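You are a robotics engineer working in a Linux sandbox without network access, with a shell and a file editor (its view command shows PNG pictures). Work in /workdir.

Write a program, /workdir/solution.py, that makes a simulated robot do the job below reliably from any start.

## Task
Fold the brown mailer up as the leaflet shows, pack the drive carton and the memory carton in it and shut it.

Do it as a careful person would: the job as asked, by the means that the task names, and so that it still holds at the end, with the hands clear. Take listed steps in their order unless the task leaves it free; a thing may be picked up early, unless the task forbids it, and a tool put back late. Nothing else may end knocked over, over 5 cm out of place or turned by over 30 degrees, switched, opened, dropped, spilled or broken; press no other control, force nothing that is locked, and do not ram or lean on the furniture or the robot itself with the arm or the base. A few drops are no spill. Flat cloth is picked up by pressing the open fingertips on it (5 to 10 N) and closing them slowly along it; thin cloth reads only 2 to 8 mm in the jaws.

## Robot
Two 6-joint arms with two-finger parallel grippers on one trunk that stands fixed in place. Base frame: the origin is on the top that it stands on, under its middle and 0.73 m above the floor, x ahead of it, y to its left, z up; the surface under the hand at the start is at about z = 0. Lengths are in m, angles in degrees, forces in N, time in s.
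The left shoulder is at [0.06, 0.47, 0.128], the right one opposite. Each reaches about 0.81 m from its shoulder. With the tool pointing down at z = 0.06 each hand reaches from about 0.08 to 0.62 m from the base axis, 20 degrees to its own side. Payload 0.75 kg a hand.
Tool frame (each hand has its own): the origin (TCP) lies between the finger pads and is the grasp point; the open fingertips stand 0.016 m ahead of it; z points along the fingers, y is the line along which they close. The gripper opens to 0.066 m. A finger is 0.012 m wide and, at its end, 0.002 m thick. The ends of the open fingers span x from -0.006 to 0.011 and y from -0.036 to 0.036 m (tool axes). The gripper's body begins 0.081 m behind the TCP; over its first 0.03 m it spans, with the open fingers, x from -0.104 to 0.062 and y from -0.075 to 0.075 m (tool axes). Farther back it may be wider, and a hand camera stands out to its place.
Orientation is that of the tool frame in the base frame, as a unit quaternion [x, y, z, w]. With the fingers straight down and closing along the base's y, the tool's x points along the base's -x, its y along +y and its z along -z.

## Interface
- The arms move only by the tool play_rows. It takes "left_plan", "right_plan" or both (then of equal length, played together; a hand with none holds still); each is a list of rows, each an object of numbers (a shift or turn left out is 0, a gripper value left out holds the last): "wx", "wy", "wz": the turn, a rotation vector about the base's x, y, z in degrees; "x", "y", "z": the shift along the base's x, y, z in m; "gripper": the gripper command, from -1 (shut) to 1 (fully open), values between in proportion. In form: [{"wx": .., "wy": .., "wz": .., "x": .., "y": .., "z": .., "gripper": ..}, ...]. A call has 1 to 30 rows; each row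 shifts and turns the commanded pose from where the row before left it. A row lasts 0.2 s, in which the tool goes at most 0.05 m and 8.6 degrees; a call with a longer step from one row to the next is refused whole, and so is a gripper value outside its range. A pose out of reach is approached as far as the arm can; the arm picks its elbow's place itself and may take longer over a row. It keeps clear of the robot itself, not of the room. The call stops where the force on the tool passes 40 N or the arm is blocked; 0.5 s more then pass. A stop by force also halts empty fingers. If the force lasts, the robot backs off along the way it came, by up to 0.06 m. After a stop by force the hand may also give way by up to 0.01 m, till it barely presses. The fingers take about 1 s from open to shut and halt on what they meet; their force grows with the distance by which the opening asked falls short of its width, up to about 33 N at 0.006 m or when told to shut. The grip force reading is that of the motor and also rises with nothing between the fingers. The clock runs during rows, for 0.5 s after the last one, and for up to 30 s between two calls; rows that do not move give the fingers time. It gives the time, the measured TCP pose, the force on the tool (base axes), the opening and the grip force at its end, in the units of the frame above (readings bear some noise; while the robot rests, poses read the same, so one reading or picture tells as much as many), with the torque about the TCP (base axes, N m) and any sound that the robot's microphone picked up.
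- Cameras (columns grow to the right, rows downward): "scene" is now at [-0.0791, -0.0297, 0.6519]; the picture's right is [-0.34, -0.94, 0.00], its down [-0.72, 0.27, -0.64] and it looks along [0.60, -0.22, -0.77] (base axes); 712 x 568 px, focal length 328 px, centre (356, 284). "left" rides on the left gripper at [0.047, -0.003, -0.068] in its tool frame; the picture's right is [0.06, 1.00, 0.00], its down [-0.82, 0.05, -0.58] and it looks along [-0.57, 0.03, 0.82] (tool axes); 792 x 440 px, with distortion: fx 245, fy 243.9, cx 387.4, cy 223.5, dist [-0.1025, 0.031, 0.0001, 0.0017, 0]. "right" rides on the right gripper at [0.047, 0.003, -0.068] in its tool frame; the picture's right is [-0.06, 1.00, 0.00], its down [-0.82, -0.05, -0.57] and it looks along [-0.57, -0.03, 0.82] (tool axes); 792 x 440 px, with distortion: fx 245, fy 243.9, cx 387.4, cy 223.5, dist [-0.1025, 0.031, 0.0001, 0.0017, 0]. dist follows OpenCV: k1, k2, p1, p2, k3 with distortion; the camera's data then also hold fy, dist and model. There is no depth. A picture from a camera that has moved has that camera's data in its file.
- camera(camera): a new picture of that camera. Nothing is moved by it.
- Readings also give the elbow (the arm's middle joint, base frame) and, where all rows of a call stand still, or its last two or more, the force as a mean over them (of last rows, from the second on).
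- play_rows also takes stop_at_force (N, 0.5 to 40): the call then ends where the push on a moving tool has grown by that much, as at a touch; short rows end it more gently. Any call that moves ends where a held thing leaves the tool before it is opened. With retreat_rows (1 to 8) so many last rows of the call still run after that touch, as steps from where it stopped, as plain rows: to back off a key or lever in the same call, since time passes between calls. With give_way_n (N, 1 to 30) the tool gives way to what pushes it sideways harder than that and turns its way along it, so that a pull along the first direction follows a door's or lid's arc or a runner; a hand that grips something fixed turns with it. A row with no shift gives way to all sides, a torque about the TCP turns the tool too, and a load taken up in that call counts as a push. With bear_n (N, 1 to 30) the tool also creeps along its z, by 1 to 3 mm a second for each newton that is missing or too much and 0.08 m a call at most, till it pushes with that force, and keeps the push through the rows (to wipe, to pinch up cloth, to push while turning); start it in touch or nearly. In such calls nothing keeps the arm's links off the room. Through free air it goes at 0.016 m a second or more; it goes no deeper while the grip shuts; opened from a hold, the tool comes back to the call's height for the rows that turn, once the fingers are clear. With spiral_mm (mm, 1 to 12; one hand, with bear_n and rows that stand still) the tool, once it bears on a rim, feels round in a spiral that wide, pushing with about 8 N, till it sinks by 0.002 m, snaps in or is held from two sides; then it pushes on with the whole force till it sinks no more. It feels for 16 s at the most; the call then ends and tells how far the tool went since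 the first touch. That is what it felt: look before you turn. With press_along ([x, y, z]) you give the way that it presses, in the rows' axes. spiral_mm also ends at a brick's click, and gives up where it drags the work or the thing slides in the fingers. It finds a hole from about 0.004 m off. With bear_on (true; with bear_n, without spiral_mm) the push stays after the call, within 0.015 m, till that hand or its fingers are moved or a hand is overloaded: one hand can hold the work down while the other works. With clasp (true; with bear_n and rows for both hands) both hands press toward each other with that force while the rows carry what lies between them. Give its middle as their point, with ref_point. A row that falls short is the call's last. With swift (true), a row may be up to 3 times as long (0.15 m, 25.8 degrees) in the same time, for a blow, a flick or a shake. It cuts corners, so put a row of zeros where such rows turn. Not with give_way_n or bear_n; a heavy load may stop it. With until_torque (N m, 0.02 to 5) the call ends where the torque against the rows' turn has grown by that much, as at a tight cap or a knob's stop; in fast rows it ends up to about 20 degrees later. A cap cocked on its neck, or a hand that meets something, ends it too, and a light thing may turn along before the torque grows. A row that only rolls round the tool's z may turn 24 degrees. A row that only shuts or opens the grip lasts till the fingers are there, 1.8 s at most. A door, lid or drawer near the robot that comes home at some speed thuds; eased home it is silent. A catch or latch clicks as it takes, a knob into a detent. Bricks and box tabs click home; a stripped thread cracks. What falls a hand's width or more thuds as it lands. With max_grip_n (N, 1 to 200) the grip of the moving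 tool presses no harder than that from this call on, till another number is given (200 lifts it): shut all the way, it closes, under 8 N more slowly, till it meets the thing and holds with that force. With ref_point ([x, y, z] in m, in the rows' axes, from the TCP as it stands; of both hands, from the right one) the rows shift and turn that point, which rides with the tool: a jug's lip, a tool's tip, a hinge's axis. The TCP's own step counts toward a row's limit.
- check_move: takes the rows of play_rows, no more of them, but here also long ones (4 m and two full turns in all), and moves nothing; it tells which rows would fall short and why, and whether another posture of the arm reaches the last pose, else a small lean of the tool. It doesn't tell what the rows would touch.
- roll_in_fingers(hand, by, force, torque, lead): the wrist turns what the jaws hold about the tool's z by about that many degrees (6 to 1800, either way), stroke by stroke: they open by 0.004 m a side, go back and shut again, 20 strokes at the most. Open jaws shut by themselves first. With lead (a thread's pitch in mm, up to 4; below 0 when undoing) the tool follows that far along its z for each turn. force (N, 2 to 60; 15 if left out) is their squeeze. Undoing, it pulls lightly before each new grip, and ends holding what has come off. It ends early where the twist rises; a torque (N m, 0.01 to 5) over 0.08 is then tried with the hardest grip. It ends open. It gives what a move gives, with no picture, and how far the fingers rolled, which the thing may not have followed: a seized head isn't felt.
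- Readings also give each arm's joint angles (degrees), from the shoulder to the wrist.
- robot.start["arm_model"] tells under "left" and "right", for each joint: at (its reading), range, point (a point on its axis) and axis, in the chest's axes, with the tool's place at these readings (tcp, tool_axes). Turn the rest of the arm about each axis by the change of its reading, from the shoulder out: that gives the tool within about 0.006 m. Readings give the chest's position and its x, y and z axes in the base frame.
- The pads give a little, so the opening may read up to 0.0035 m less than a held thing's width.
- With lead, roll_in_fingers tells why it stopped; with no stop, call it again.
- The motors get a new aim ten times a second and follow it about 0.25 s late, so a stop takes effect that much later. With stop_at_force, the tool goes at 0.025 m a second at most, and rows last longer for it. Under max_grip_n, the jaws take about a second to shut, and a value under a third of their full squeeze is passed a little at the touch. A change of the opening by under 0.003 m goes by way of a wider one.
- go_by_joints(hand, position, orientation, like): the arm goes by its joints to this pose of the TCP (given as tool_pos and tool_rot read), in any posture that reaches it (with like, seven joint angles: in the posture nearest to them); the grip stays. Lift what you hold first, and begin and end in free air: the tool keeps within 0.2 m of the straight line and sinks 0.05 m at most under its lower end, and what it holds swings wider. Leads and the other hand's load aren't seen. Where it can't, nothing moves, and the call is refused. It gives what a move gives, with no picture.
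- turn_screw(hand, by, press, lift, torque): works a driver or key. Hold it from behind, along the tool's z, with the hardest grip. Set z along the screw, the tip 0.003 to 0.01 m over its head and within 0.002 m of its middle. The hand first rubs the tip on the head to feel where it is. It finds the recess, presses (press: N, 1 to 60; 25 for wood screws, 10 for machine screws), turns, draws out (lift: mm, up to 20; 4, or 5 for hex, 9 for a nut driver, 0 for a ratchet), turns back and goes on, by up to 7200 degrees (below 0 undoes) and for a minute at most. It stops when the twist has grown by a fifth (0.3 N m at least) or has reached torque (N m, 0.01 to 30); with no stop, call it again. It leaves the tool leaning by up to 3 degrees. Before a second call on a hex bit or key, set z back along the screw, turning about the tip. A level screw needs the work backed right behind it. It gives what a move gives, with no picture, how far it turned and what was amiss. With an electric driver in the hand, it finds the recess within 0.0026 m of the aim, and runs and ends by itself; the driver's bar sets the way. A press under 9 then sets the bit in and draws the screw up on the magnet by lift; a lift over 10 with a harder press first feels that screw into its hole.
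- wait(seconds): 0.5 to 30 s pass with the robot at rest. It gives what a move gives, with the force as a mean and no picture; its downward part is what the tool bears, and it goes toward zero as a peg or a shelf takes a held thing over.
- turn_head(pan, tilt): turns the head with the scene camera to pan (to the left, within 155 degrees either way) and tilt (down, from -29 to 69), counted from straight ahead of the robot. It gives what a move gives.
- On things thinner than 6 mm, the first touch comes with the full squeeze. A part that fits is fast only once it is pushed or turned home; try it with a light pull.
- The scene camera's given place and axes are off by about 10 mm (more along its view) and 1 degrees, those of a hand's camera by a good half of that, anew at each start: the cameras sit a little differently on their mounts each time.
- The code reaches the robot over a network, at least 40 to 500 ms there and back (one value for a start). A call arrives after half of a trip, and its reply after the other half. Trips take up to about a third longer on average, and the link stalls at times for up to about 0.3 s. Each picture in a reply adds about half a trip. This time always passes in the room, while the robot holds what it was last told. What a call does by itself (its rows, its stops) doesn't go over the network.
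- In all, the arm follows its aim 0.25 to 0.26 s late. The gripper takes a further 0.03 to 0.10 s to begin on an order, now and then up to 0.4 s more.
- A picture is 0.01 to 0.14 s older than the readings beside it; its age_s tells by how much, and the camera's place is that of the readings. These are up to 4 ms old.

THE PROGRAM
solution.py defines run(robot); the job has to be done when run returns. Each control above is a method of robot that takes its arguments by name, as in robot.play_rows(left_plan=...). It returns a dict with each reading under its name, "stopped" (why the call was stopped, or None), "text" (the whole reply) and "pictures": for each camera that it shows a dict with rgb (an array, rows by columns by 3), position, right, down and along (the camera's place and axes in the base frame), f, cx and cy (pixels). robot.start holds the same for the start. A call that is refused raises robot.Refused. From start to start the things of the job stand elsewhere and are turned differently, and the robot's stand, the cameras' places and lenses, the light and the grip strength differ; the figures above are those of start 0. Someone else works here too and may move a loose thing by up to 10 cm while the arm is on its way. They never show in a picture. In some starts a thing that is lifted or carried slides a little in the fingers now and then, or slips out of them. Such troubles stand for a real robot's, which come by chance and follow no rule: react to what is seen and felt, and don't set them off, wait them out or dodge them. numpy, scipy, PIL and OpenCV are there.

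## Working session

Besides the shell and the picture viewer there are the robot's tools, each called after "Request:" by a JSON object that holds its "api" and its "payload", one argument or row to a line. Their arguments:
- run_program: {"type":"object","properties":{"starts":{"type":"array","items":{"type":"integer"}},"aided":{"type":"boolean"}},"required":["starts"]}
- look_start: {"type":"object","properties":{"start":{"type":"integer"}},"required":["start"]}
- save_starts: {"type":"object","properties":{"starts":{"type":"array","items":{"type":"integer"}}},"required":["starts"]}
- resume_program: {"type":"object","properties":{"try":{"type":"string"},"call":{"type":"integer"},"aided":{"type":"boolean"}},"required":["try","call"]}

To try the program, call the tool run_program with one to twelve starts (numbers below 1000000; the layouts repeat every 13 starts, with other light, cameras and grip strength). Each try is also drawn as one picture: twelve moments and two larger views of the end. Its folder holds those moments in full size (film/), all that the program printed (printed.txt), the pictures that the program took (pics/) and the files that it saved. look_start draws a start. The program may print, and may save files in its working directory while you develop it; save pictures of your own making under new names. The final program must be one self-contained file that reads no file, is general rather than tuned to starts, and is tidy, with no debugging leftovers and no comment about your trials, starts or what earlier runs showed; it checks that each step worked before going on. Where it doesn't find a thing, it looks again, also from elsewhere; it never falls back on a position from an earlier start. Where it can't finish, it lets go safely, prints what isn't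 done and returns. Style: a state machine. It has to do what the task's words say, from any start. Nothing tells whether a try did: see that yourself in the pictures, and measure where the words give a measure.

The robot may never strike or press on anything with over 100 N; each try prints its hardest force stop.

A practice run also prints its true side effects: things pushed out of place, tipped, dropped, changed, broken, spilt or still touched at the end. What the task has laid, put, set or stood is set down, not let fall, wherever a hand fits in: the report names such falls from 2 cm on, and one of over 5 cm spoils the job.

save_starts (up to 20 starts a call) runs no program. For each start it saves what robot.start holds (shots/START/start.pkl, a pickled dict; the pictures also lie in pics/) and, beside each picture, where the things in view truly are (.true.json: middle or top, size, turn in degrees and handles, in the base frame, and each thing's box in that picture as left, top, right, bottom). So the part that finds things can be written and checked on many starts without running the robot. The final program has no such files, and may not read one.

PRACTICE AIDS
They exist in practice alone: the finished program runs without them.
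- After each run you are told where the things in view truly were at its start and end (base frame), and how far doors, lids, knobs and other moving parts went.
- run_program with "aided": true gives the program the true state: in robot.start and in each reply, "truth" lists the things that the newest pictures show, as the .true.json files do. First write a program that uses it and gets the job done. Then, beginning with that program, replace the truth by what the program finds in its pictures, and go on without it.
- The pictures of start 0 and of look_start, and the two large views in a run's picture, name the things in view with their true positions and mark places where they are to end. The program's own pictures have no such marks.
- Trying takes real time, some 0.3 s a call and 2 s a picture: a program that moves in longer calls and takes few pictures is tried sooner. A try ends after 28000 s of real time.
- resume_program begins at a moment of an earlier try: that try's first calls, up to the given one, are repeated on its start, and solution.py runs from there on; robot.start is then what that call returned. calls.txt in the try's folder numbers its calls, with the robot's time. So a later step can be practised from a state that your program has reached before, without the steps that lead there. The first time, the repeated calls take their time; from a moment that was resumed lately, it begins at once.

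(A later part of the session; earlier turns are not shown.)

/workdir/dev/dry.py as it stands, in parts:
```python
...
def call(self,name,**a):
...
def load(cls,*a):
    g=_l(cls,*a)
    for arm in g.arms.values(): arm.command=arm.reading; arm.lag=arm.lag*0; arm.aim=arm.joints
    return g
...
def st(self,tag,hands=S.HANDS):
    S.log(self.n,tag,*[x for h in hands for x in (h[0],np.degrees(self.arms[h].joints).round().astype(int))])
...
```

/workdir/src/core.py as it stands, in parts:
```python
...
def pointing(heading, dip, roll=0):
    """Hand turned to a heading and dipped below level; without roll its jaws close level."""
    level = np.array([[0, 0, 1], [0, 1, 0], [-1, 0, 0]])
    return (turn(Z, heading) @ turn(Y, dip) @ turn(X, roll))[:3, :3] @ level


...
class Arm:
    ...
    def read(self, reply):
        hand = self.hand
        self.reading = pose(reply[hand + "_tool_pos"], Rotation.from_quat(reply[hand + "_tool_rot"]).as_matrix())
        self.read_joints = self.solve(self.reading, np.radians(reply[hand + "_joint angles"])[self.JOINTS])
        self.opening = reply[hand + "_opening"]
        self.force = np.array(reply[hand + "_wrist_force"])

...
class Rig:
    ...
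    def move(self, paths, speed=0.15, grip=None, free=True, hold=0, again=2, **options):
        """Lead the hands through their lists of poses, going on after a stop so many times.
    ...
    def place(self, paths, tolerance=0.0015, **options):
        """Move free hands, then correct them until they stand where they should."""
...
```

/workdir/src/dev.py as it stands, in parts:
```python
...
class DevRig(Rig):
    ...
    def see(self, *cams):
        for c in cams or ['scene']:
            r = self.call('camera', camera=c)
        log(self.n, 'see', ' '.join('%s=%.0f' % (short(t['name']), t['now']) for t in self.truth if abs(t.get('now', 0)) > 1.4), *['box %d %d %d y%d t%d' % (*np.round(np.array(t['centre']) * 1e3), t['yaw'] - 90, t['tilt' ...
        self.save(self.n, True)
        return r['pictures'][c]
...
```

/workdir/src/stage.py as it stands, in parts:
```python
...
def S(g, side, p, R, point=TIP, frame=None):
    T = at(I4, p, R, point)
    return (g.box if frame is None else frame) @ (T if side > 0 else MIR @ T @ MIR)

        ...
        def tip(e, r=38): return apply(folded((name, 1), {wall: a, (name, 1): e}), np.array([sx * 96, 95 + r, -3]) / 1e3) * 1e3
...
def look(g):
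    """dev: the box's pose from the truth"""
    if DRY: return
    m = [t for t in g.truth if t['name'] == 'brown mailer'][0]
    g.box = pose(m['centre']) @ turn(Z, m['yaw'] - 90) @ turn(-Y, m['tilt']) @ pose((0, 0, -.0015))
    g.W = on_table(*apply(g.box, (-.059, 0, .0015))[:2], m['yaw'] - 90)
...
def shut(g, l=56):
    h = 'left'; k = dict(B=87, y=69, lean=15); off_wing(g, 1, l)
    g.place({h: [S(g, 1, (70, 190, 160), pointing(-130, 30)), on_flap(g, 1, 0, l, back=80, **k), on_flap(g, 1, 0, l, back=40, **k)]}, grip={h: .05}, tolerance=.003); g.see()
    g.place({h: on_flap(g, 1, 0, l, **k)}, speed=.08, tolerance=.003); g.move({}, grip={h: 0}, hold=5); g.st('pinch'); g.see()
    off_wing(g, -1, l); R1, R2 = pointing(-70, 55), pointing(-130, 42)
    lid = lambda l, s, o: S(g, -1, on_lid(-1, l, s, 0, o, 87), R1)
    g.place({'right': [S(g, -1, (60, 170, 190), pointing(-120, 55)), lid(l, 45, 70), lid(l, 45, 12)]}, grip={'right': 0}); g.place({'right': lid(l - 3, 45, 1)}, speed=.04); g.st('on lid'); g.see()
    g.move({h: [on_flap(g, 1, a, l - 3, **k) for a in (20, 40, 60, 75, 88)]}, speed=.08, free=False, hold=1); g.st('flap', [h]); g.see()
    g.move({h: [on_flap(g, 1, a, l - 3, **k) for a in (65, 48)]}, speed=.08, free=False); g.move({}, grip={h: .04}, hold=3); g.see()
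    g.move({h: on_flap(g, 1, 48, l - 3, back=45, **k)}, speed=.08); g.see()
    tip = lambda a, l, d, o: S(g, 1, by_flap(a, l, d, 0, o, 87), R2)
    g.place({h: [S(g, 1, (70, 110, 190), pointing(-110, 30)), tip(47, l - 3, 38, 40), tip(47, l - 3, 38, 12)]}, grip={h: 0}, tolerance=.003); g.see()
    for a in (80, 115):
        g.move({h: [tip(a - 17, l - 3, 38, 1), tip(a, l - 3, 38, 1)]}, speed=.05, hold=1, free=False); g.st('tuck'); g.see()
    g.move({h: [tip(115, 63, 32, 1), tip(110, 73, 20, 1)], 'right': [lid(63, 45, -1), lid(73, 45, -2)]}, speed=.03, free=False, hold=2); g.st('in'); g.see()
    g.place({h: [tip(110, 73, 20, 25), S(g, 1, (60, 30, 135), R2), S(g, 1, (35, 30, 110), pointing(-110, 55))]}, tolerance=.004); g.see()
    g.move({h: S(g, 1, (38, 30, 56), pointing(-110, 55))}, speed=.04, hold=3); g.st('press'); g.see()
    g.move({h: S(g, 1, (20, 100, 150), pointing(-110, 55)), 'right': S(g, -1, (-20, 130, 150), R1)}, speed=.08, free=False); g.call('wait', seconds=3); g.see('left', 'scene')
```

```bash
cd /workdir; cat dev/dry.py dev/x.sh dev/lg.sh dev/m.py; ls runs | tail -5
```

```text
#!/usr/bin/env python3
"""dry run of solution.py on a perfect robot: reach, wrist singularity, hand clearance"""
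import sys,os,pickle,glob,numpy as np
from scipy.spatial.transform import Rotation as Rot
os.makedirs('/tmp/dry',exist_ok=True); os.chdir('/tmp/dry'); sys.path.insert(0,'/workdir')
import solution as S
def hull(op):
    h=op/2
    parts=[]
    for s in (-1,1):
        parts.append(np.array([(x,s*y,z) for z,xs,ys in ((.016,(-.003,.009),(h,h+.002)),(-.06,(-.028,.028),(h,h+.034))) for x in xs for y in ys]))
    box=lambda xs,ys,zs: np.array([(x,y,z) for x in xs for y in ys for z in zs])
    parts+=[box((-.02,.02),(-.075,.075),(-.072,-.108)),box((-.125,-.07),(-.023,.023),(-.08,-.135)),box((.03,.062),(-.012,.012),(-.06,-.09)),box((-.035,.035),(-.035,.035),(-.108,-.26))]
    return parts
def cloud(op):
    u=np.linspace(0,1,5); W=np.array([[a*b*c for a in (1-i,i) for b in (1-j,j) for c in (1-k,k)] for i in u for j in u for k in u])
    return np.concatenate([W@p for p in hull(op)])
from scipy.spatial import cKDTree
PN=['f-','f+','rail','d405','cam','wrist']
class Dry:
    Refused=RuntimeError
    def __init__(s): s.start=pickle.load(open('/workdir/shots/8/start.pkl','rb')); s.rig=None
    def __getattr__(s,n): return lambda **a: dict(text='',stopped=None,pictures={a.get('camera'):None})
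def call(self,name,**a):
    self.n+=1
    if name=='play_rows':
        rows={h:a.get(h+'_plan') for h in S.HANDS}; n=max(len(r or []) for r in rows.values()); pitch={}; res={}; gap=1; low={}
        for h in S.HANDS:
            arm=self.arms[h]
            if not hasattr(arm,'sim'): arm.sim=arm.reading.copy()
        for i in range(n):
            C={}
            for h in S.HANDS:
                arm=self.arms[h]
                if rows[h]:
                    r=rows[h][i]; g=lambda *k: np.array([r.get(x,0.) for x in k])
                    arm.sim=S.pose(arm.sim[:3,3]+g('x','y','z'),S.spin(np.radians(g('wx','wy','wz')))@arm.sim[:3,:3])
                    if 'gripper' in r: arm.opening=(r['gripper']+1)/2*.066
                    arm.read_joints=arm.solve(arm.sim,arm.read_joints); arm.reading=arm.chain(arm.read_joints)[0]
                    pitch[h]=min(pitch.get(h,999),abs(np.degrees(arm.read_joints[4])))
                C[h]=S.apply(arm.tool,cloud(arm.opening)); low[h]=min(low.get(h,1),C[h][250:,2].min())
            d,j=cKDTree(C['left']).query(C['right']); k=d.argmin()
            if d[k]<gap: gap=d[k]; who='L.%s/R.%s row %d/%d'%(PN[j[k]//125],PN[k//125],i,n)
        w=[]
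        for h in pitch:
            arm=self.arms[h]; q=np.degrees(arm.read_joints); m=np.minimum(q-np.degrees(arm.range[:,0]),np.degrees(arm.range[:,1])-q)
            if pitch[h]<14: w.append('%s pitch %.0f'%(h,pitch[h]))
            if m.min()<5 or q[2]>165: w.append('%s limit %s'%(h,q.round()))
            if low[h]<.012: w.append('%s body low %.0f'%(h,low[h]*1e3))
        if gap<.02: w.append('gap %.0f %s'%(gap*1e3,who))
        if w: S.log(self.n,'WARN',*w)
    return dict(text='',stopped=None,pictures={a.get('camera'):None})
S.DevRig.call=call; S.Arm.FRICTION=S.Arm.FRICTION*0
S.DevRig.true_box=lambda self:self.box
S.DevRig.see=lambda self,*a:None
S.DevRig.save=lambda self,*a:None
_l=S.DevRig.load.__func__
def load(cls,*a):
    g=_l(cls,*a)
    for arm in g.arms.values(): arm.command=arm.reading; arm.lag=arm.lag*0; arm.aim=arm.joints
    return g
S.DevRig.load=classmethod(load)
S_=S; _st=S.DevRig.st
def st(self,tag,hands=S.HANDS):
    S.log(self.n,tag,*[x for h in hands for x in (h[0],np.degrees(self.arms[h].joints).round().astype(int))])
S.DevRig.st=st; S.DevRig.q=lambda *a:None
S.run(Dry()); print(open('log.txt').read() if len(sys.argv)>1 else ''.join(l for l in open('log.txt') if 'WARN' in l) or 'ok')
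#!/bin/bash
cat /workdir/src/core.py /workdir/src/blank.py /workdir/src/dev.py /workdir/src/stage.py - > /workdir/solution.py; python3 -m py_compile /workdir/solution.py
#!/bin/bash
d=$(ls -d /workdir/runs/* | tail -1); cat $d/log.txt | grep -E "${1:-.}" | sed "s/  */ /g; s/(the readings are from after the stop); the commanded pose is now the measured one//"; grep -A12 Traceback $d/printed.txt
#!/usr/bin/env python3
"""montage: m.py run cols scale names...  (name may end in :x0,y0,x1,y1)"""
import sys,glob
from PIL import Image,ImageDraw
run=sorted(glob.glob('/workdir/runs/*'))[-1] if sys.argv[1]=='-' else glob.glob('/workdir/runs/%03d_*'%int(sys.argv[1]))[0]
cols=int(sys.argv[2]); sc=float(sys.argv[3]); ims=[]
allf=sorted(glob.glob(run+'/pics/*.png'))
for a in sys.argv[4:]:
    n,_,box=a.partition(':')
    if n[0] in 'slr' :
        cam={'s':'scene','l':'left','r':'right'}[n[0]]; fs=[f for f in allf if f.endswith(cam+'.png') and '/000_' not in f]
        if len(n)>1:
            if '~' in n: i,j=n[1:].split('~'); fs=fs[int(i) if i else None:int(j) if j else None]
            else: fs=[fs[int(n[1:])]]
    else: fs=glob.glob(run+'/pics/%03d_*.png'%int(n))
    for f in fs:
        im=Image.open(f).convert('RGB')
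        if box: im=im.crop(tuple(map(int,box.split(','))))
        im=im.resize((int(im.width*sc),int(im.height*sc)),Image.LANCZOS); ImageDraw.Draw(im).text((3,3),f.split('/')[-1][:-4],fill=(255,255,0)); ims.append(im)
w=max(i.width for i in ims); h=max(i.height for i in ims)
W=Image.new('RGB',(w*min(cols,len(ims)),h*((len(ims)+cols-1)//cols)))
for j,im in enumerate(ims): W.paste(im,(w*(j%cols),h*(j//cols)))
W.save('/workdir/pics/a.png'); print(W.size)
067_start8
068_start8
069_start8
070_start8
071_start8
```

```bash
cd /workdir; cat dev/fit0.py dev/cal2.py dev/cal3.py dev/lib0.py; python3 dev/dry.py | tail -40
```

```text
import numpy as np,cv2,json,glob,pickle
from scipy.spatial.transform import Rotation as Rot
from scipy.optimize import least_squares
from scipy.ndimage import map_coordinates
np.set_printoptions(precision=4,suppress=True,linewidth=200)
def load(f):
    c=json.load(open(f[:-4]+'.json')); c['rgb']=cv2.imread(f)[...,::-1].copy(); return c
def pose_of(c):
    R=np.c_[c['right'],c['down'],c['along']]; u,_,v=np.linalg.svd(R); return np.array(c['position']),u@v
def project(c,pose,P):
    d=(P-pose[0])@pose[1]; z=np.maximum(d[...,2],1e-3); x=d[...,0]/z; y=d[...,1]/z
    if 'dist' in c:
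        k1,k2,p1,p2,k3=c['dist']; r=np.minimum(x*x+y*y,6); s=1+k1*r+k2*r*r+k3*r**3
        x,y=x*s+2*p1*x*y+p2*(r+2*x*x),y*s+p1*(r+2*y*y)+2*p2*x*y
    return np.stack([c['f']*x+c['cx'],c.get('fy',c['f'])*y+c['cy']],-1)
def sym(l): return l+[[(x,-y) for x,y in p] for p in l]
CRE=[[(.059,-.147),(.059,.147)],[(-.059,-.147),(-.059,.147)],[(-.122,-.087),(-.122,.087)],[(-.2363,-.084),(-.2363,.084)]]+sym([[(-.057,.098),(.057,.098)],[(-.055,.1645),(.055,.1645)],[(.062,.095),(.12,.095)],[(-.062,.095),(-.12,.095)],[(-.124,.0868),(-.232,.0868)]])
CRE[0]=[(.059,-.095),(.059,.095)];CRE[1]=[(-.059,-.095),(-.059,.095)]
def pieces(lines,step=.015,z=.003):
    out=[]
    for l in lines:
        for a,b in zip(l[:-1],l[1:]):
            a=np.array([*a,z]);b=np.array([*b,z]); n=max(1,int(round(np.linalg.norm(b-a)/step)))
            out+=[(a+(b-a)*i/n,a+(b-a)*(i+1)/n) for i in range(n)]
    return np.array(out)
def prep(c):
    im=c['rgb'].astype(np.float32)+2; L=np.log(cv2.GaussianBlur(im[...,1]+im[...,0],(0,0),.6))
    s=cv2.GaussianBlur(im,(0,0),1.5); warm=(np.log(s[...,0]/s[...,2])>.25)&(s[...,0]>70)
    ok=cv2.erode(warm.astype(np.uint8),np.ones((5,5),np.uint8))
    return L,ok
def rect(c,pose,img,xr=(-.33,.16),yr=(-.27,.27),res=.001,z=.003):
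    X,Y=np.meshgrid(np.arange(xr[1],xr[0],-res),np.arange(yr[1],yr[0],-res),indexing='ij')
    P=np.stack([X,Y,X*0+z],-1); uv=project(c,pose,P).astype(np.float32); uv[((P-pose[0])@pose[1])[...,2]<.02]=-10
    return cv2.remap(img,uv[...,0],uv[...,1],cv2.INTER_LINEAR)
def moved(pose,d): return pose[0]+d[:3],Rot.from_rotvec(d[3:]).as_matrix()@pose[1]
def measure(c,pose,S,L,ok,rng):
    t=np.linspace(.05,.95,10)[None,:,None]; uv=project(c,pose,S[:,:1]*(1-t)+S[:,1:]*t)
    d=uv[:,-1]-uv[:,0]; ln=np.linalg.norm(d,axis=1); n=np.c_[-d[:,1],d[:,0]]/ln[:,None].clip(1e-6)
    off=np.arange(-rng-3,rng+3.01,.5); pts=uv[:,:,None,:]+n[:,None,None,:]*off[None,None,:,None]
    pr=map_coordinates(L,[pts[...,1],pts[...,0]],order=1).mean(1); good=map_coordinates(ok,[pts[...,1],pts[...,0]],order=0).min(1)
    r=(pr[:,12:]+pr[:,:-12])/2-pr[:,6:-6]-.3*abs(pr[:,12:]-pr[:,:-12]); r[(good[:,12:]*good[:,:-12])==0]=-1
    k=r.argmax(1); i=np.arange(len(k)); kk=k.clip(1,r.shape[1]-2); a,b,e=r[i,kk-1],r[i,kk],r[i,kk+1]
    o=off[6:-6][kk]+.5*(.5*(a-e)/np.minimum(a-2*b+e,-1e-6)).clip(-1,1)
    use=(k==kk)&(b>.012)&(a>-1)&(e>-1)&(ln>3)
    return use,uv.mean(1)+n*o[:,None],n
def fit(c,pose,S,rngs=(10,6,4,3,2)):
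    L,ok=prep(c); p0=pose
    for rng in rngs:
        use,m,n=measure(c,pose,S,L,ok,rng); mid=S[use].mean(1)
        f=lambda d: np.r_[((project(c,moved(pose,d),mid)-m[use])*n[use]).sum(1),d[:3]*30,d[3:]*5]
        s=least_squares(f,np.zeros(6),loss='cauchy',f_scale=rng/4,x_scale=.01); pose=moved(pose,s.x)
    return pose,use.sum(),np.median(abs(s.fun[:-6]))
def coarse(c,pose,lines,rng=30):
    L,ok=prep(c); hp=np.clip(cv2.GaussianBlur(L,(0,0),3)-L,-.05,.05)*cv2.erode(ok,np.ones((7,7),np.uint8))
    A=rect(c,pose,hp.astype(np.float32)); best=(-1,)
    for a in np.arange(-6,6.1,1.5):
        T=np.zeros_like(A); cs,sn=np.cos(np.radians(a)),np.sin(np.radians(a))
        for l in lines:
            p=np.array(l)@[[cs,sn],[-sn,cs]]; cv2.polylines(T,[np.int32(np.c_[.27-p[:,1],.16-p[:,0]]*16000)],False,1,1,cv2.LINE_8,4)
        T=cv2.GaussianBlur(T,(0,0),1.2); r=cv2.matchTemplate(np.pad(A,rng),T,cv2.TM_CCORR); _,v,_,loc=cv2.minMaxLoc(r)
        if v>best[0]: best=(v,a,-(loc[1]-rng)*.001,-(loc[0]-rng)*.001)
    _,a,dx,dy=best; R=Rot.from_euler('z',-a,degrees=True).as_matrix()
    return R@(pose[0]-[dx,dy,0]),R@pose[1]
def inbox(pose,b):
    R=Rot.from_euler('z',-b[2],degrees=True).as_matrix(); return R@(pose[0]-[b[0],b[1],0]),R@pose[1]
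if __name__=='__main__':
    S=pieces(CRE); acc=0;w=0
    for n in '003_scene 014_right 016_right 018_right 021_right 023_right 027_left 030_left 032_left 034_left 037_left'.split():
        c=load(f'../runs/005_start8/pics/{n}.png'); p0=inbox(pose_of(c),(.331,.002,-7.7))
        p,k,e=fit(c,coarse(c,p0,CRE),S)
        print(n,k,round(e,2),((p[0]-p0[0])*1e3).round(1),np.degrees(Rot.from_matrix(p[1]@p0[1].T).as_rotvec()).round(1))
        if 'scene' in n: continue
        L,ok=prep(c); hp=(L-cv2.GaussianBlur(L,(0,0),5)).astype(np.float32); ok=cv2.erode(ok,np.ones((15,15),np.uint8))
        kw=dict(xr=(-.31,.14),yr=(-.25,.25),res=.00025)
        X,Y=np.meshgrid(np.arange(.14,-.31,-.00025),np.arange(.25,-.25,-.00025),indexing='ij')
        W=rect(c,p,ok.astype(np.float32),**kw)/((X-p[0][0])**2+(Y-p[0][1])**2+p[0][2]**2)**5
        acc=acc+W*rect(c,p,hp,**kw); w=w+W
    np.save('mos.npy',acc/(w+1e-9))
from fit1 import *
import sys,kin
S=pieces(CRE+OUT)
run=sys.argv[1]; b={'011_start8':(.331,.002,-7.7),'011_start10':(.331,.054,-2.5)}[run]
recs=pickle.load(open(f'../runs/{run}/recs.pkl','rb'))
fs=[f for f in sorted(glob.glob(f'../runs/{run}/pics/*.png')) if '/000_' not in f]
pics=[(0,[x for x in recs[:i] if x[0]!='pic'][-1][1],r[1]) for i,r in enumerate(recs) if r[0]=='pic']
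res={}
for h in ('left','right'):
    V=[]
    for f,r in zip(fs,pics):
        if not f.endswith(h+'.png'): continue
        c=load(f); rr=r[1]; L,ok=prep(c); del c['rgb']
        tp=np.array(rr[h+'_tool_pos']); tR=Rot.from_quat(rr[h+'_tool_rot']).as_matrix(); q=np.array(rr[h+'_joint angles'])[kin.IDX]
        P,R,pts=kin.fk(h,q,True); 
        ax=[]
        for k in range(6):
            d=np.zeros(6); d[k]=.01; ax.append(Rot.from_matrix(kin.fk(h,q+d)[1]@R.T).as_rotvec()/np.radians(.01))
        V.append(dict(f=f,c=c,L=L,ok=ok,tp=tp,tR=tR,q=q,ax=np.array(ax),pts=np.array(pts),cam=pose_of(c)))
    V=V[:37]
    def cam(v,x):
        p,R=v['cam']; p=p+v['tR']@x[6:9]; R=Rot.from_rotvec(v['tR']@x[9:12]).as_matrix()@R
        for k in range(5,-1,-1):
            Q=Rot.from_rotvec(v['ax'][k]*x[k]).as_matrix(); p=v['pts'][k]+Q@(p-v['pts'][k]); R=Q@R
        return inbox((p,R),b)
    # seed by best views
    F=[]
    for v in V:
        c=load(v['f']); p0=inbox(v['cam'],b); p,k,e=fit(c,coarse(c,p0,CRE+OUT,45),S); F.append((k,p))
    order=np.argsort([-f[0] for f in F])[:14]
    sig=np.r_[[.02]*6,[.004]*3,[.015]*3]
    def f(x): return np.r_[np.concatenate([np.r_[(cam(V[i],x)[0]-F[i][1][0])/.002,Rot.from_matrix(cam(V[i],x)[1]@F[i][1][1].T).as_rotvec()/.01] for i in order]),x/sig]
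    x=least_squares(f,np.zeros(12),loss='cauchy',x_scale=.01).x
    for rng in (6,4,3):
        M=[]
        for v in V:
            use,m,n=measure(v['c'],cam(v,x),S,v['L'],v['ok'],rng); M.append((S[use].mean(1),m[use],n[use]))
        g=lambda x: np.r_[np.concatenate([((project(v['c'],cam(v,x),a)-m)*n).sum(1) for v,(a,m,n) in zip(V,M)]),x/sig]
        s=least_squares(g,x,loss='cauchy',f_scale=rng/4,x_scale=.01); x=s.x
    print(h,np.degrees(x[:6]).round(2),(x[6:9]*1e3).round(1),np.degrees(x[9:]).round(2),np.median(abs(s.fun)),len(s.fun))
    out=[]
    for v in V:
        c=load(v['f']); p0=cam(v,x); p,k,e=fit(c,p0,S,(4,3,2,2))
        out.append((v['q'],v['tp'],v['tR'],v['ax'],v['pts'],v['cam'],p,k,e,v['f']))
        print(v['f'][-13:-4],k,round(e,2),((p[0]-p0[0])*1e3).round(1),np.degrees(Rot.from_matrix(p[1]@p0[1].T).as_rotvec()).round(1),v['q'].round())
    res[h]=(x,out)
pickle.dump(res,open(f'cal2_{run}.pkl','wb'))
from fit1 import *
from tips import rays
import sys,kin
def corners(img):
    g=cv2.resize(img.astype(np.float32),None,fx=4,fy=4,interpolation=cv2.INTER_LINEAR)[400:1040,800:2340]; out=[]
    lo,hi=np.percentile(g,[10,70]); m=(g<(lo+hi)/2).astype(np.uint8)
    ks=sorted(cv2.findContours(m,cv2.RETR_EXTERNAL,cv2.CHAIN_APPROX_NONE)[0],key=cv2.contourArea)[-2:]
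    for k,s in zip(sorted(ks,key=lambda k:k[:,0,0].mean()),(1,-1)):
        k=k[:,0]+[800,400]; out+=[k[np.argmax(k@[s*.45,-1])],k[np.argmax(k@[s,.1])]]
    return (np.array(out)+.5)/4-.5
def grav(pts,ax,tp,tR):
    ms=[(1,.8,(pts[1]+pts[2])/2+0*tp),(2,.75,pts[2]+.55*(pts[4]-pts[2])),(4,.12,pts[4]+.03*tR[:,2]),(5,.65,tp+tR@[0.008,0,-.105])]
    return np.array([sum(ax[k]@np.cross(c-pts[k],[0,0,-9.8*m]) for j,m,c in ms if j>=k) for k in range(6)])
for run,b in (('011_start8',(.331,.002,-7.7)),('011_start10',(.331,.054,-2.5))):
  res=pickle.load(open(f'cal2_{run}.pkl','rb'))
  for h in res:
    x,out=res[h]; out=[o for o in out if o[7]>=70]
    cs=[load(o[9]) for o in out[:12]]; uv=corners(np.median([c['rgb'].max(2) for c in cs],0)); c=cs[0]
    mp=np.median([o[2].T@(o[5][0]-o[1]) for o in out],0); mR=Rot.from_matrix([o[2].T@o[5][1] for o in out]).mean().as_matrix()
    G=[grav(o[4],o[3],o[1],o[2]) for o in out]
    def cam(o,g,x):
        q,tp,tR,ax,pts,(p,R)=o[:6]; p=p+tR@x[6:9]; R=Rot.from_rotvec(tR@x[9:12]).as_matrix()@R
        d=x[:6].copy(); d[1:5]+=x[14:18]*g[1:5]+x[18:22]*np.tanh(g[1:5]/.1)
        for k in range(5,-1,-1):
            Q=Rot.from_rotvec(ax[k]*d[k]).as_matrix(); p=pts[k]+Q@(p-pts[k]); R=Q@R
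        return inbox((p,R),(b[0]+x[22],b[1]+x[23],b[2]+np.degrees(x[24])))
    for name,sf,sb in (('off',1e-6,1e-6),('flex',.02,1e-6),('back',1e-6,.02),('both',.02,.02)):
        sig=np.r_[[.03]*6,[.006]*3,[.012]*3,.003,.003,[sf]*4,[sb]*4,.0004,.0004,.004]
        def f(x):
            r=[]
            for o,g in zip(out,G):
                p,R=cam(o,g,x); pt=np.array([0,.0,.11])   # point near the fingertips
                a=np.array([-.05,0,.1])@np.eye(3); a=o[5][1].T@(o[1]-o[5][0])
                r.append(np.r_[((p+R@a)-(o[6][0]+o[6][1]@a))/.001,Rot.from_matrix(R@o[6][1].T).as_rotvec()/.005])
            T=np.array([[.008+x[12],-.033,.016],[-.002+x[13],-.033,.016],[.008+x[12],.033,.016],[-.002+x[13],.033,.016]])
            e=project(c,(mp+x[6:9],Rot.from_rotvec(x[9:12]).as_matrix()@mR),T)-uv
            return np.r_[np.ravel(r),e.ravel()/.3,x/sig]
        s=least_squares(f,np.zeros(25),loss='soft_l1',f_scale=2,x_scale=sig); x=s.x; r=s.fun[:6*len(out)].reshape(-1,6)
        print(run[4:],h,name,'off',np.degrees(x[:6]).round(1),'mnt',(x[6:9]*1e3).round(1),np.degrees(x[9:12]).round(1),'tipx',(x[12:14]*1e3).round(1),'flex',np.degrees(x[14:18]).round(2),'bk',np.degrees(x[18:22]).round(2),'rms',np.sqrt((r**2).mean(0)).round(1),'tip',abs(s.fun[6*len(out):][:8]*.3).max().round(1))
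import numpy as np, json, pickle
from scipy.spatial.transform import Rotation as Rot
np.set_printoptions(precision=4,suppress=True,linewidth=200)
H=('left','right')
def frame(z,x):
    z=np.array(z,float); z/=np.linalg.norm(z); x=np.array(x,float); x-=z*(x@z); x/=np.linalg.norm(x)
    return np.c_[x,np.cross(z,x),z]
def rot(ax,deg):
    v=np.array({'x':(1,0,0),'y':(0,1,0),'z':(0,0,1)}[ax] if isinstance(ax,str) else ax,float)
    return Rot.from_rotvec(v/np.linalg.norm(v)*np.radians(deg)).as_matrix()
DOWN=frame((0,0,-1),(-1,0,0))
class Bot:
    def __init__(s,robot):
        s.robot=robot; s.r=robot.start; s.cmd={h:s.read(h) for h in H}; s.log=open('log.txt','w'); s.recs=[]
    def p(s,*a): print(*a,file=s.log,flush=True)
    def read(s,h): return np.array(s.r[h+'_tool_pos']),Rot.from_quat(s.r[h+'_tool_rot']).as_matrix()
    def rec(s,kind,r):
        s.recs.append((kind,{k:v for k,v in r.items() if k!='pictures'},{c:{k:v for k,v in p.items() if k!='rgb'} for c,p in r['pictures'].items()},dict(s.cmd)))
        pickle.dump(s.recs,open('recs.pkl','wb'))
    def state(s,tag,hs=H):
        for h in hs:
            p,R=s.read(h); c,Rc=s.cmd[h]
            s.p(len(s.recs),tag,h,'pos',p,'err mm',((p-c)*1e3).round(1),'deg',np.degrees(Rot.from_matrix(R@Rc.T).as_rotvec()).round(1),'F',s.r[h+'_wrist_force'],'op',s.r[h+'_opening'],s.r['stopped'] or '', [l for l in s.r['text'].split('\n') if 'sound' in l or 'heard' in l] or '')
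    def go(s,tag='',left=None,right=None,v=0.04,w=8,hold=0,grip={},**kw):
        paths={h:(t if isinstance(t,list) else [t]) for h,t in (('left',left),('right',right)) if t is not None}
        for h in grip: paths.setdefault(h,[s.cmd[h]])
        n=max(len(p) for p in paths.values()); rows={h:[] for h in paths}; cur={h:s.cmd[h] for h in paths}
        for i in range(n):
            d={}
            for h,pa in paths.items():
                p,R=pa[min(i,len(pa)-1)]; p=np.array(p,float); R=cur[h][1] if R is None else R
                d[h]=(p-cur[h][0],np.degrees(Rot.from_matrix(R@cur[h][1].T).as_rotvec())); cur[h]=(p,R)
            k=max(1,int(np.ceil(max(max(np.linalg.norm(a)/v,np.linalg.norm(b)/w) for a,b in d.values()))))
            for h,(a,b) in d.items(): rows[h]+=[dict(zip(('x','y','z','wx','wy','wz'),map(float,np.r_[a,b]/k))) for _ in range(k)]
        for h in rows:
            rows[h]+=[{'x':0.0} for _ in range(hold)]
            if h in grip: rows[h][0]['gripper']=float(grip[h])
        N=len(next(iter(rows.values())))
        for i in range(0,N,30):
            s.r=s.robot.play_rows(**{h+'_plan':rows[h][i:i+30] for h in rows},**kw); s.rec('rows',s.r)
            if s.r['stopped']: break
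        s.cmd.update(cur); s.state(tag,list(paths))
        if s.r['stopped']:
            for h in paths: s.cmd[h]=s.read(h)
        return s.r
    def joints(s,h,p,R,like=None):
        s.r=s.robot.go_by_joints(hand=h,position=list(map(float,p)),orientation=list(map(float,Rot.from_matrix(R).as_quat())),**({'like':like} if like else {}))
        s.cmd[h]=(np.array(p,float),R); s.rec('joints',s.r); s.state('joints',[h]); s.p('   q',s.r[h+'_joint angles'])
    def pic(s,*cams):
        for c in cams:
            r=s.robot.camera(camera=c); s.rec('pic',r); s.truth=r.get('truth',[])
            s.p(len(s.recs),'pic',c,{t['name'][13:]:t['now'] for t in s.truth if abs(t.get('now',0))>0.5},[(t['centre'],t['yaw'],t['tilt']) for t in s.truth if t['name']=='brown mailer'])
        return r['pictures'][c]
    def head(s,pan,tilt):
        s.r=s.robot.turn_head(pan=pan,tilt=tilt); s.rec('head',s.r)
class Box:
    def __init__(s,x,y,deg): s.o=np.array([x,y,0.]); s.R=rot('z',deg)
    def __call__(s,x,y,z,R=None): return (s.o+s.R@[x,y,z],None if R is None else s.R@R)
TIP=np.array([0.002,0,0.016])
def tip(pose,off=TIP): return (pose[0]-pose[1]@off,pose[1])
def lean(az,el,roll='y'):
    a,e=np.radians([az,el]); z=np.array([np.cos(a)*np.cos(e),np.sin(a)*np.cos(e),-np.sin(e)]); side=np.array([-np.sin(a),np.cos(a),0])
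    return {'y':frame(z,side),'-y':frame(z,-side),'x':frame(z,np.cross(side,z)),'-x':frame(z,-np.cross(side,z))}[roll]
def lowtip(R,half=0.034):
    low=np.array([0.002,half,0.016])
    return low*[1,-1,1] if (R@low)[2]>(R@(low*[1,-1,1]))[2] else low
def cs(a): return np.cos(np.radians(a)),np.sin(np.radians(a))
333 WARN gap 19 L.rail/R.rail row 0/3
334 WARN left limit [  43.   53.   48.   48.  123. -127.] gap 18 L.rail/R.rail row 2/4
340 WARN right limit [  44.   53.   49.   46.  125. -121.]
350 WARN gap 14 L.d405/R.d405 row 3/5
351 WARN gap 14 L.d405/R.d405 row 2/7
352 WARN gap 3 L.d405/R.d405 row 6/8
353 WARN gap 3 L.d405/R.d405 row 6/10
354 WARN gap 3 L.d405/R.d405 row 0/10
```

```bash
cd /workdir; python3 - <<'E'
s=open('src/stage.py').read()
s=s.replace("R1, R2 = pointing(-70, 55), pointing(-130, 42)","R1, R2 = pointing(-75, 45), pointing(-130, 42)")
i=s.index("    g.place({h: [tip(110, 73, 20, 25)")
s=s[:i]+'''    g.move({h: [tip(110, 73, 20, 25), S(g, 1, (90, 110, 150), R2)]}, speed=.08); g.see()
    g.move({'right': [lid(82, 55, -3), lid(90, 70, -8)]}, speed=.03, free=False, hold=2); g.st('down'); g.see()
    g.move({'right': lid(90, 100, -10)}, speed=.03, free=False, hold=2); g.st('press'); g.see()
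    g.move({'right': S(g, -1, (0, 100, 150), R1)}, speed=.08, free=False); g.call('wait', seconds=3); g.see('left', 'scene')
'''
open('src/stage.py','w').write(s)
E
dev/x.sh <<E
def run(robot):
    g=DevRig.load(robot,68,332); look(g); shut(g)
E
python3 dev/dry.py
```

```text
333 WARN gap 19 L.rail/R.rail row 0/3
334 WARN left limit [  43.   53.   48.   48.  123. -127.] gap 18 L.rail/R.rail row 2/4
340 WARN right limit [  44.   53.   49.   46.  125. -121.]
342 WARN right pitch 11
343 WARN right pitch 10
350 WARN gap 15 L.d405/R.d405 row 3/5
351 WARN right pitch 7 gap 15 L.d405/R.d405 row 1/7
353 WARN right pitch 7
354 WARN right pitch 7
355 WARN right pitch 10
```

Request:
{"api": "resume_program", "payload": {
  "try": "runs/068_start8",
  "call": 332,
  "aided": true
}}

```text
start 8: the program ran to its end; ended at 494 s after 50 calls; force stops 0; side effects: none; picture: runs/072_start8/film.png
truly, at the start (base frame, m): brown mailer middle [0.331, 0.002, 0.002], turned 82.0 degrees; drive carton middle [0.315, -0.391, 0.013], turned 81.0 degrees; brown mailer inside top [0.327, 0.003, 0.003], turned 82.0 degrees; memory carton middle [0.216, -0.375, 0.013], turned 81.0 degrees; order tray middle [0.266, -0.383, 0.006], turned 81.0 degrees; brown mailer right inner wall middle [0.357, 0.2, 0.002], turned to 0.0 degrees (shut 90.0, open 0.0); brown mailer left inner wall middle [0.304, -0.195, 0.002], turned to 0.0 degrees (shut 90.0, open 0.0); brown mailer left wall top middle [0.309, -0.161, 0.002], turned to 0.0 degrees (shut 90.0, open 0.0); brown mailer right wall top middle [0.353, 0.166, 0.002], turned to 0.0 degrees (shut 90.0, open 0.0); brown mailer left outer wall middle [0.313, -0.127, 0.002], turned to -0.0 degrees (shut 90.0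, open 0.0); brown mailer right outer wall middle [0.348, 0.131, 0.002], turned to -0.0 degrees (shut 90.0, open 0.0); brown mailer left front ear middle [0.403, -0.13, 0.002], turned to -0.0 degrees (shut 90.0, open 0.0); brown mailer right front ear middle [0.435, 0.11, 0.002], turned to -0.0 degrees (shut 90.0, open 0.0); brown mailer right back ear middle [0.259, 0.134, 0.002], turned to 0.0 degrees (shut 90.0, open 0.0); brown mailer left back ear middle [0.226, -0.106, 0.002], turned to 0.0 degrees (shut 90.0, open 0.0)
truly, at the end (base frame, m): brown mailer middle [0.263, -0.021, 0.002], turned 91.0 degrees; drive carton middle [0.264, 0.013, 0.012], turned 0.0 degrees; brown mailer inside top [0.259, -0.021, 0.003], turned 91.0 degrees; memory carton middle [0.266, -0.058, 0.012], turned 0.0 degrees; brown mailer left wall top middle [0.264, -0.116, 0.065], turned to 79.6 degrees (shut 90.0, open 0.0); brown mailer left lid wing middle [0.269, -0.109, 0.065], turned to 88.5 degrees (shut 90.0, open 0.0); brown mailer right lid wing middle [0.267, 0.067, 0.065], turned to 88.5 degrees (shut 90.0, open 0.0); brown mailer right wall top middle [0.262, 0.074, 0.065], turned to 79.8 degrees (shut 90.0, open 0.0); brown mailer lid middle [0.259, -0.021, 0.087], turned to 66.1 degrees (shut 90.0, open 0.0); brown mailer left inner wall middle [0.264, -0.113, 0.035], turned to 99.7 degrees (shut 90.0, open 0.0); brown mailer left outer wall middle [0.264, -0.12, 0.033], turned to 89.6 degrees (shut 90.0, open 0.0); brown mailer right front ear middle [0.299, 0.074, 0.035], turned to 89.9 degrees (shut 90.0, open 0.0); brown mailer tuck flap middle [0.338, -0.02, 0.101], turned to 39.1 degrees (shut 90.0, open 0.0); brown mailer right outer wall middle [0.262, 0.077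, 0.033], turned to 89.6 degrees (shut 90.0, open 0.0); brown mailer right inner wall middle [0.262, 0.07, 0.035], turned to 99.4 degrees (shut 90.0, open 0.0); brown mailer back wall middle [0.205, -0.022, 0.033], turned to 91.2 degrees (shut 90.0, open 0.0)
truly, parts that move: brown mailer right inner wall turns from 90 (shut) to 0 (open) degrees: 0 at the start, 0 to 99.4 on the way, 99.4 at the end; brown mailer left inner wall turns from 90 (shut) to 0 (open) degrees: 0 at the start, 0 to 100.1 on the way, 99.7 at the end; brown mailer left wall top turns from 90 (shut) to 0 (open) degrees: 0 at the start, 0 to 79.6 on the way, 79.6 at the end; brown mailer right wall top turns from 90 (shut) to 0 (open) degrees: 0 at the start, 0 to 80 on the way, 79.8 at the end; brown mailer left outer wall turns from 90 (shut) to 0 (open) degrees: -0 at the start, -0 to 89.6 on the way, 89.6 at the end; brown mailer right outer wall turns from 90 (shut) to 0 (open) degrees: -0 at the start, -0 to 89.6 on the way, 89.6 at the end; brown mailer left front ear turns from 90 (shut) to 0 (open) degrees: -0 at the start, -0 to 89.8 on the way, 89.8 at the end; brown mailer right front ear turns from 90 (shut) to 0 (open) degrees: -0 at the start, -0 to 89.9 on the way, 89.9 at the end
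```

```bash
cd /workdir; dev/lg.sh | sed -E 's/[lr]\.(S|in|top|fe|be)=[0-9]+ //g'; python3 dev/m.py - 4 1.2 s:130,110,450,360
```

```text
336 see r.lid wing=88 Lid=58 l.lid wing=88 box 228 1 2 y-1 t1
341 see r.lid wing=88 l.lid wing=88 Lid=58 box 228 2 2 y-1 t0
343 pinch L [ 60.2 67.6 155.8] e [ 0.9 -1.4 -0.3] F [-6 7 5] o1.9 R [ 20.1 -86.9 82.7] e [-1.7 -1.3 -0.8] F [-4 -7 3] o2.0
344 see r.lid wing=88 Lid=58 l.lid wing=88 box 228 2 2 y-1 t0
348 see r.lid wing=88 l.lid wing=88 Lid=58 box 229 2 2 y0 t0
353 on lid L [ 60.1 66.5 156.6] e [ 0.8 -2.5 0.6] F [-2 2 5] o1.9 R [-29.1 0.7 95. ] e [ 0.3 0.8 -0.2] F [ -3 -14 1] o0.1
354 see Lid=58 B=87 r.lid wing=88 l.lid wing=88 box 229 1 2 y-1 t0
355 flap L [ 52.8 70.4 107.2] e [ 2.1 1.4 -2.4] F [-1 0 -7] o2.6
356 see Lid=54 l.lid wing=88 Flap=85 B=87 r.lid wing=88 box 232 8 4 y0 t1
359 see Lid=52 Flap=43 B=87 l.lid wing=88 r.lid wing=88 box 232 6 2 y-1 t0
361 see Lid=52 l.lid wing=88 B=87 r.lid wing=88 Flap=43 box 232 6 2 y-1 t0
366 see Lid=52 Flap=43 B=87 r.lid wing=88 l.lid wing=88 box 232 4 2 y-2 t0
367 tuck L [ 58. 1. 121.1] e [2. 1. 5.7] F [11 -7 3] o0.1 R [-27.6 4.2 97.9] e [1.8 4.2 2.7] F [-1 -3 3] o0.1
368 see Lid=54 Flap=72 B=87 r.lid wing=88 l.lid wing=88 box 232 4 2 y-2 t0
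369 tuck L [ 43.6 1.6 107. ] e [6.1 1.6 5.2] F [ 17 -12 0] o0.1 R [-29.2 4.6 97.7] e [0.2 4.6 2.5] F [-2 -3 4] o0.1
370 see Flap=97 Lid=54 B=87 r.lid wing=88 l.lid wing=88 box 229 4 2 y-2 t0
371 in L [53.8 0.2 91.9] e [6.2 0.1 8.4] F [-10 11 0] o0.1 R [-25.5 1.1 85. ] e [-5.7 1.1 5.7] F [-2 6 12] o0.1
372 see Flap=74 Lid=71 B=87 r.lid wing=88 l.lid wing=88 box 228 4 2 y-2 t0
374 see Lid=77 B=87 r.lid wing=89 Flap=50 l.lid wing=89 box 229 3 2 y-1 t0
375 down L [ 82.7 111. 145.8] e [-7.3 1. -4.2] F [12 -8 -1] o0.1 R [ 2. 3.3 72. ] e [-5.9 3.3 10.4] F [ -5 -11 10] o0.1
376 see Lid=85 B=91 r.lid wing=89 Flap=36 l.lid wing=89 box 247 6 2 y1 t0
377 press L [ 82.4 111.4 146. ] e [-7.6 1.4 -4. ] F [13 -8 -2] o0.1 R [33. 2.7 71.6] e [-5. 2.7 10.4] F [-11 -14 10] o0.1
378 see Lid=85 B=91 r.lid wing=89 Flap=32 l.lid wing=89 box 269 6 2 y1 t0
382 see r.lid wing=88 l.lid wing=88 Lid=66 Flap=39 box 263 -21 2 y1 t0
(1536, 1500)
```

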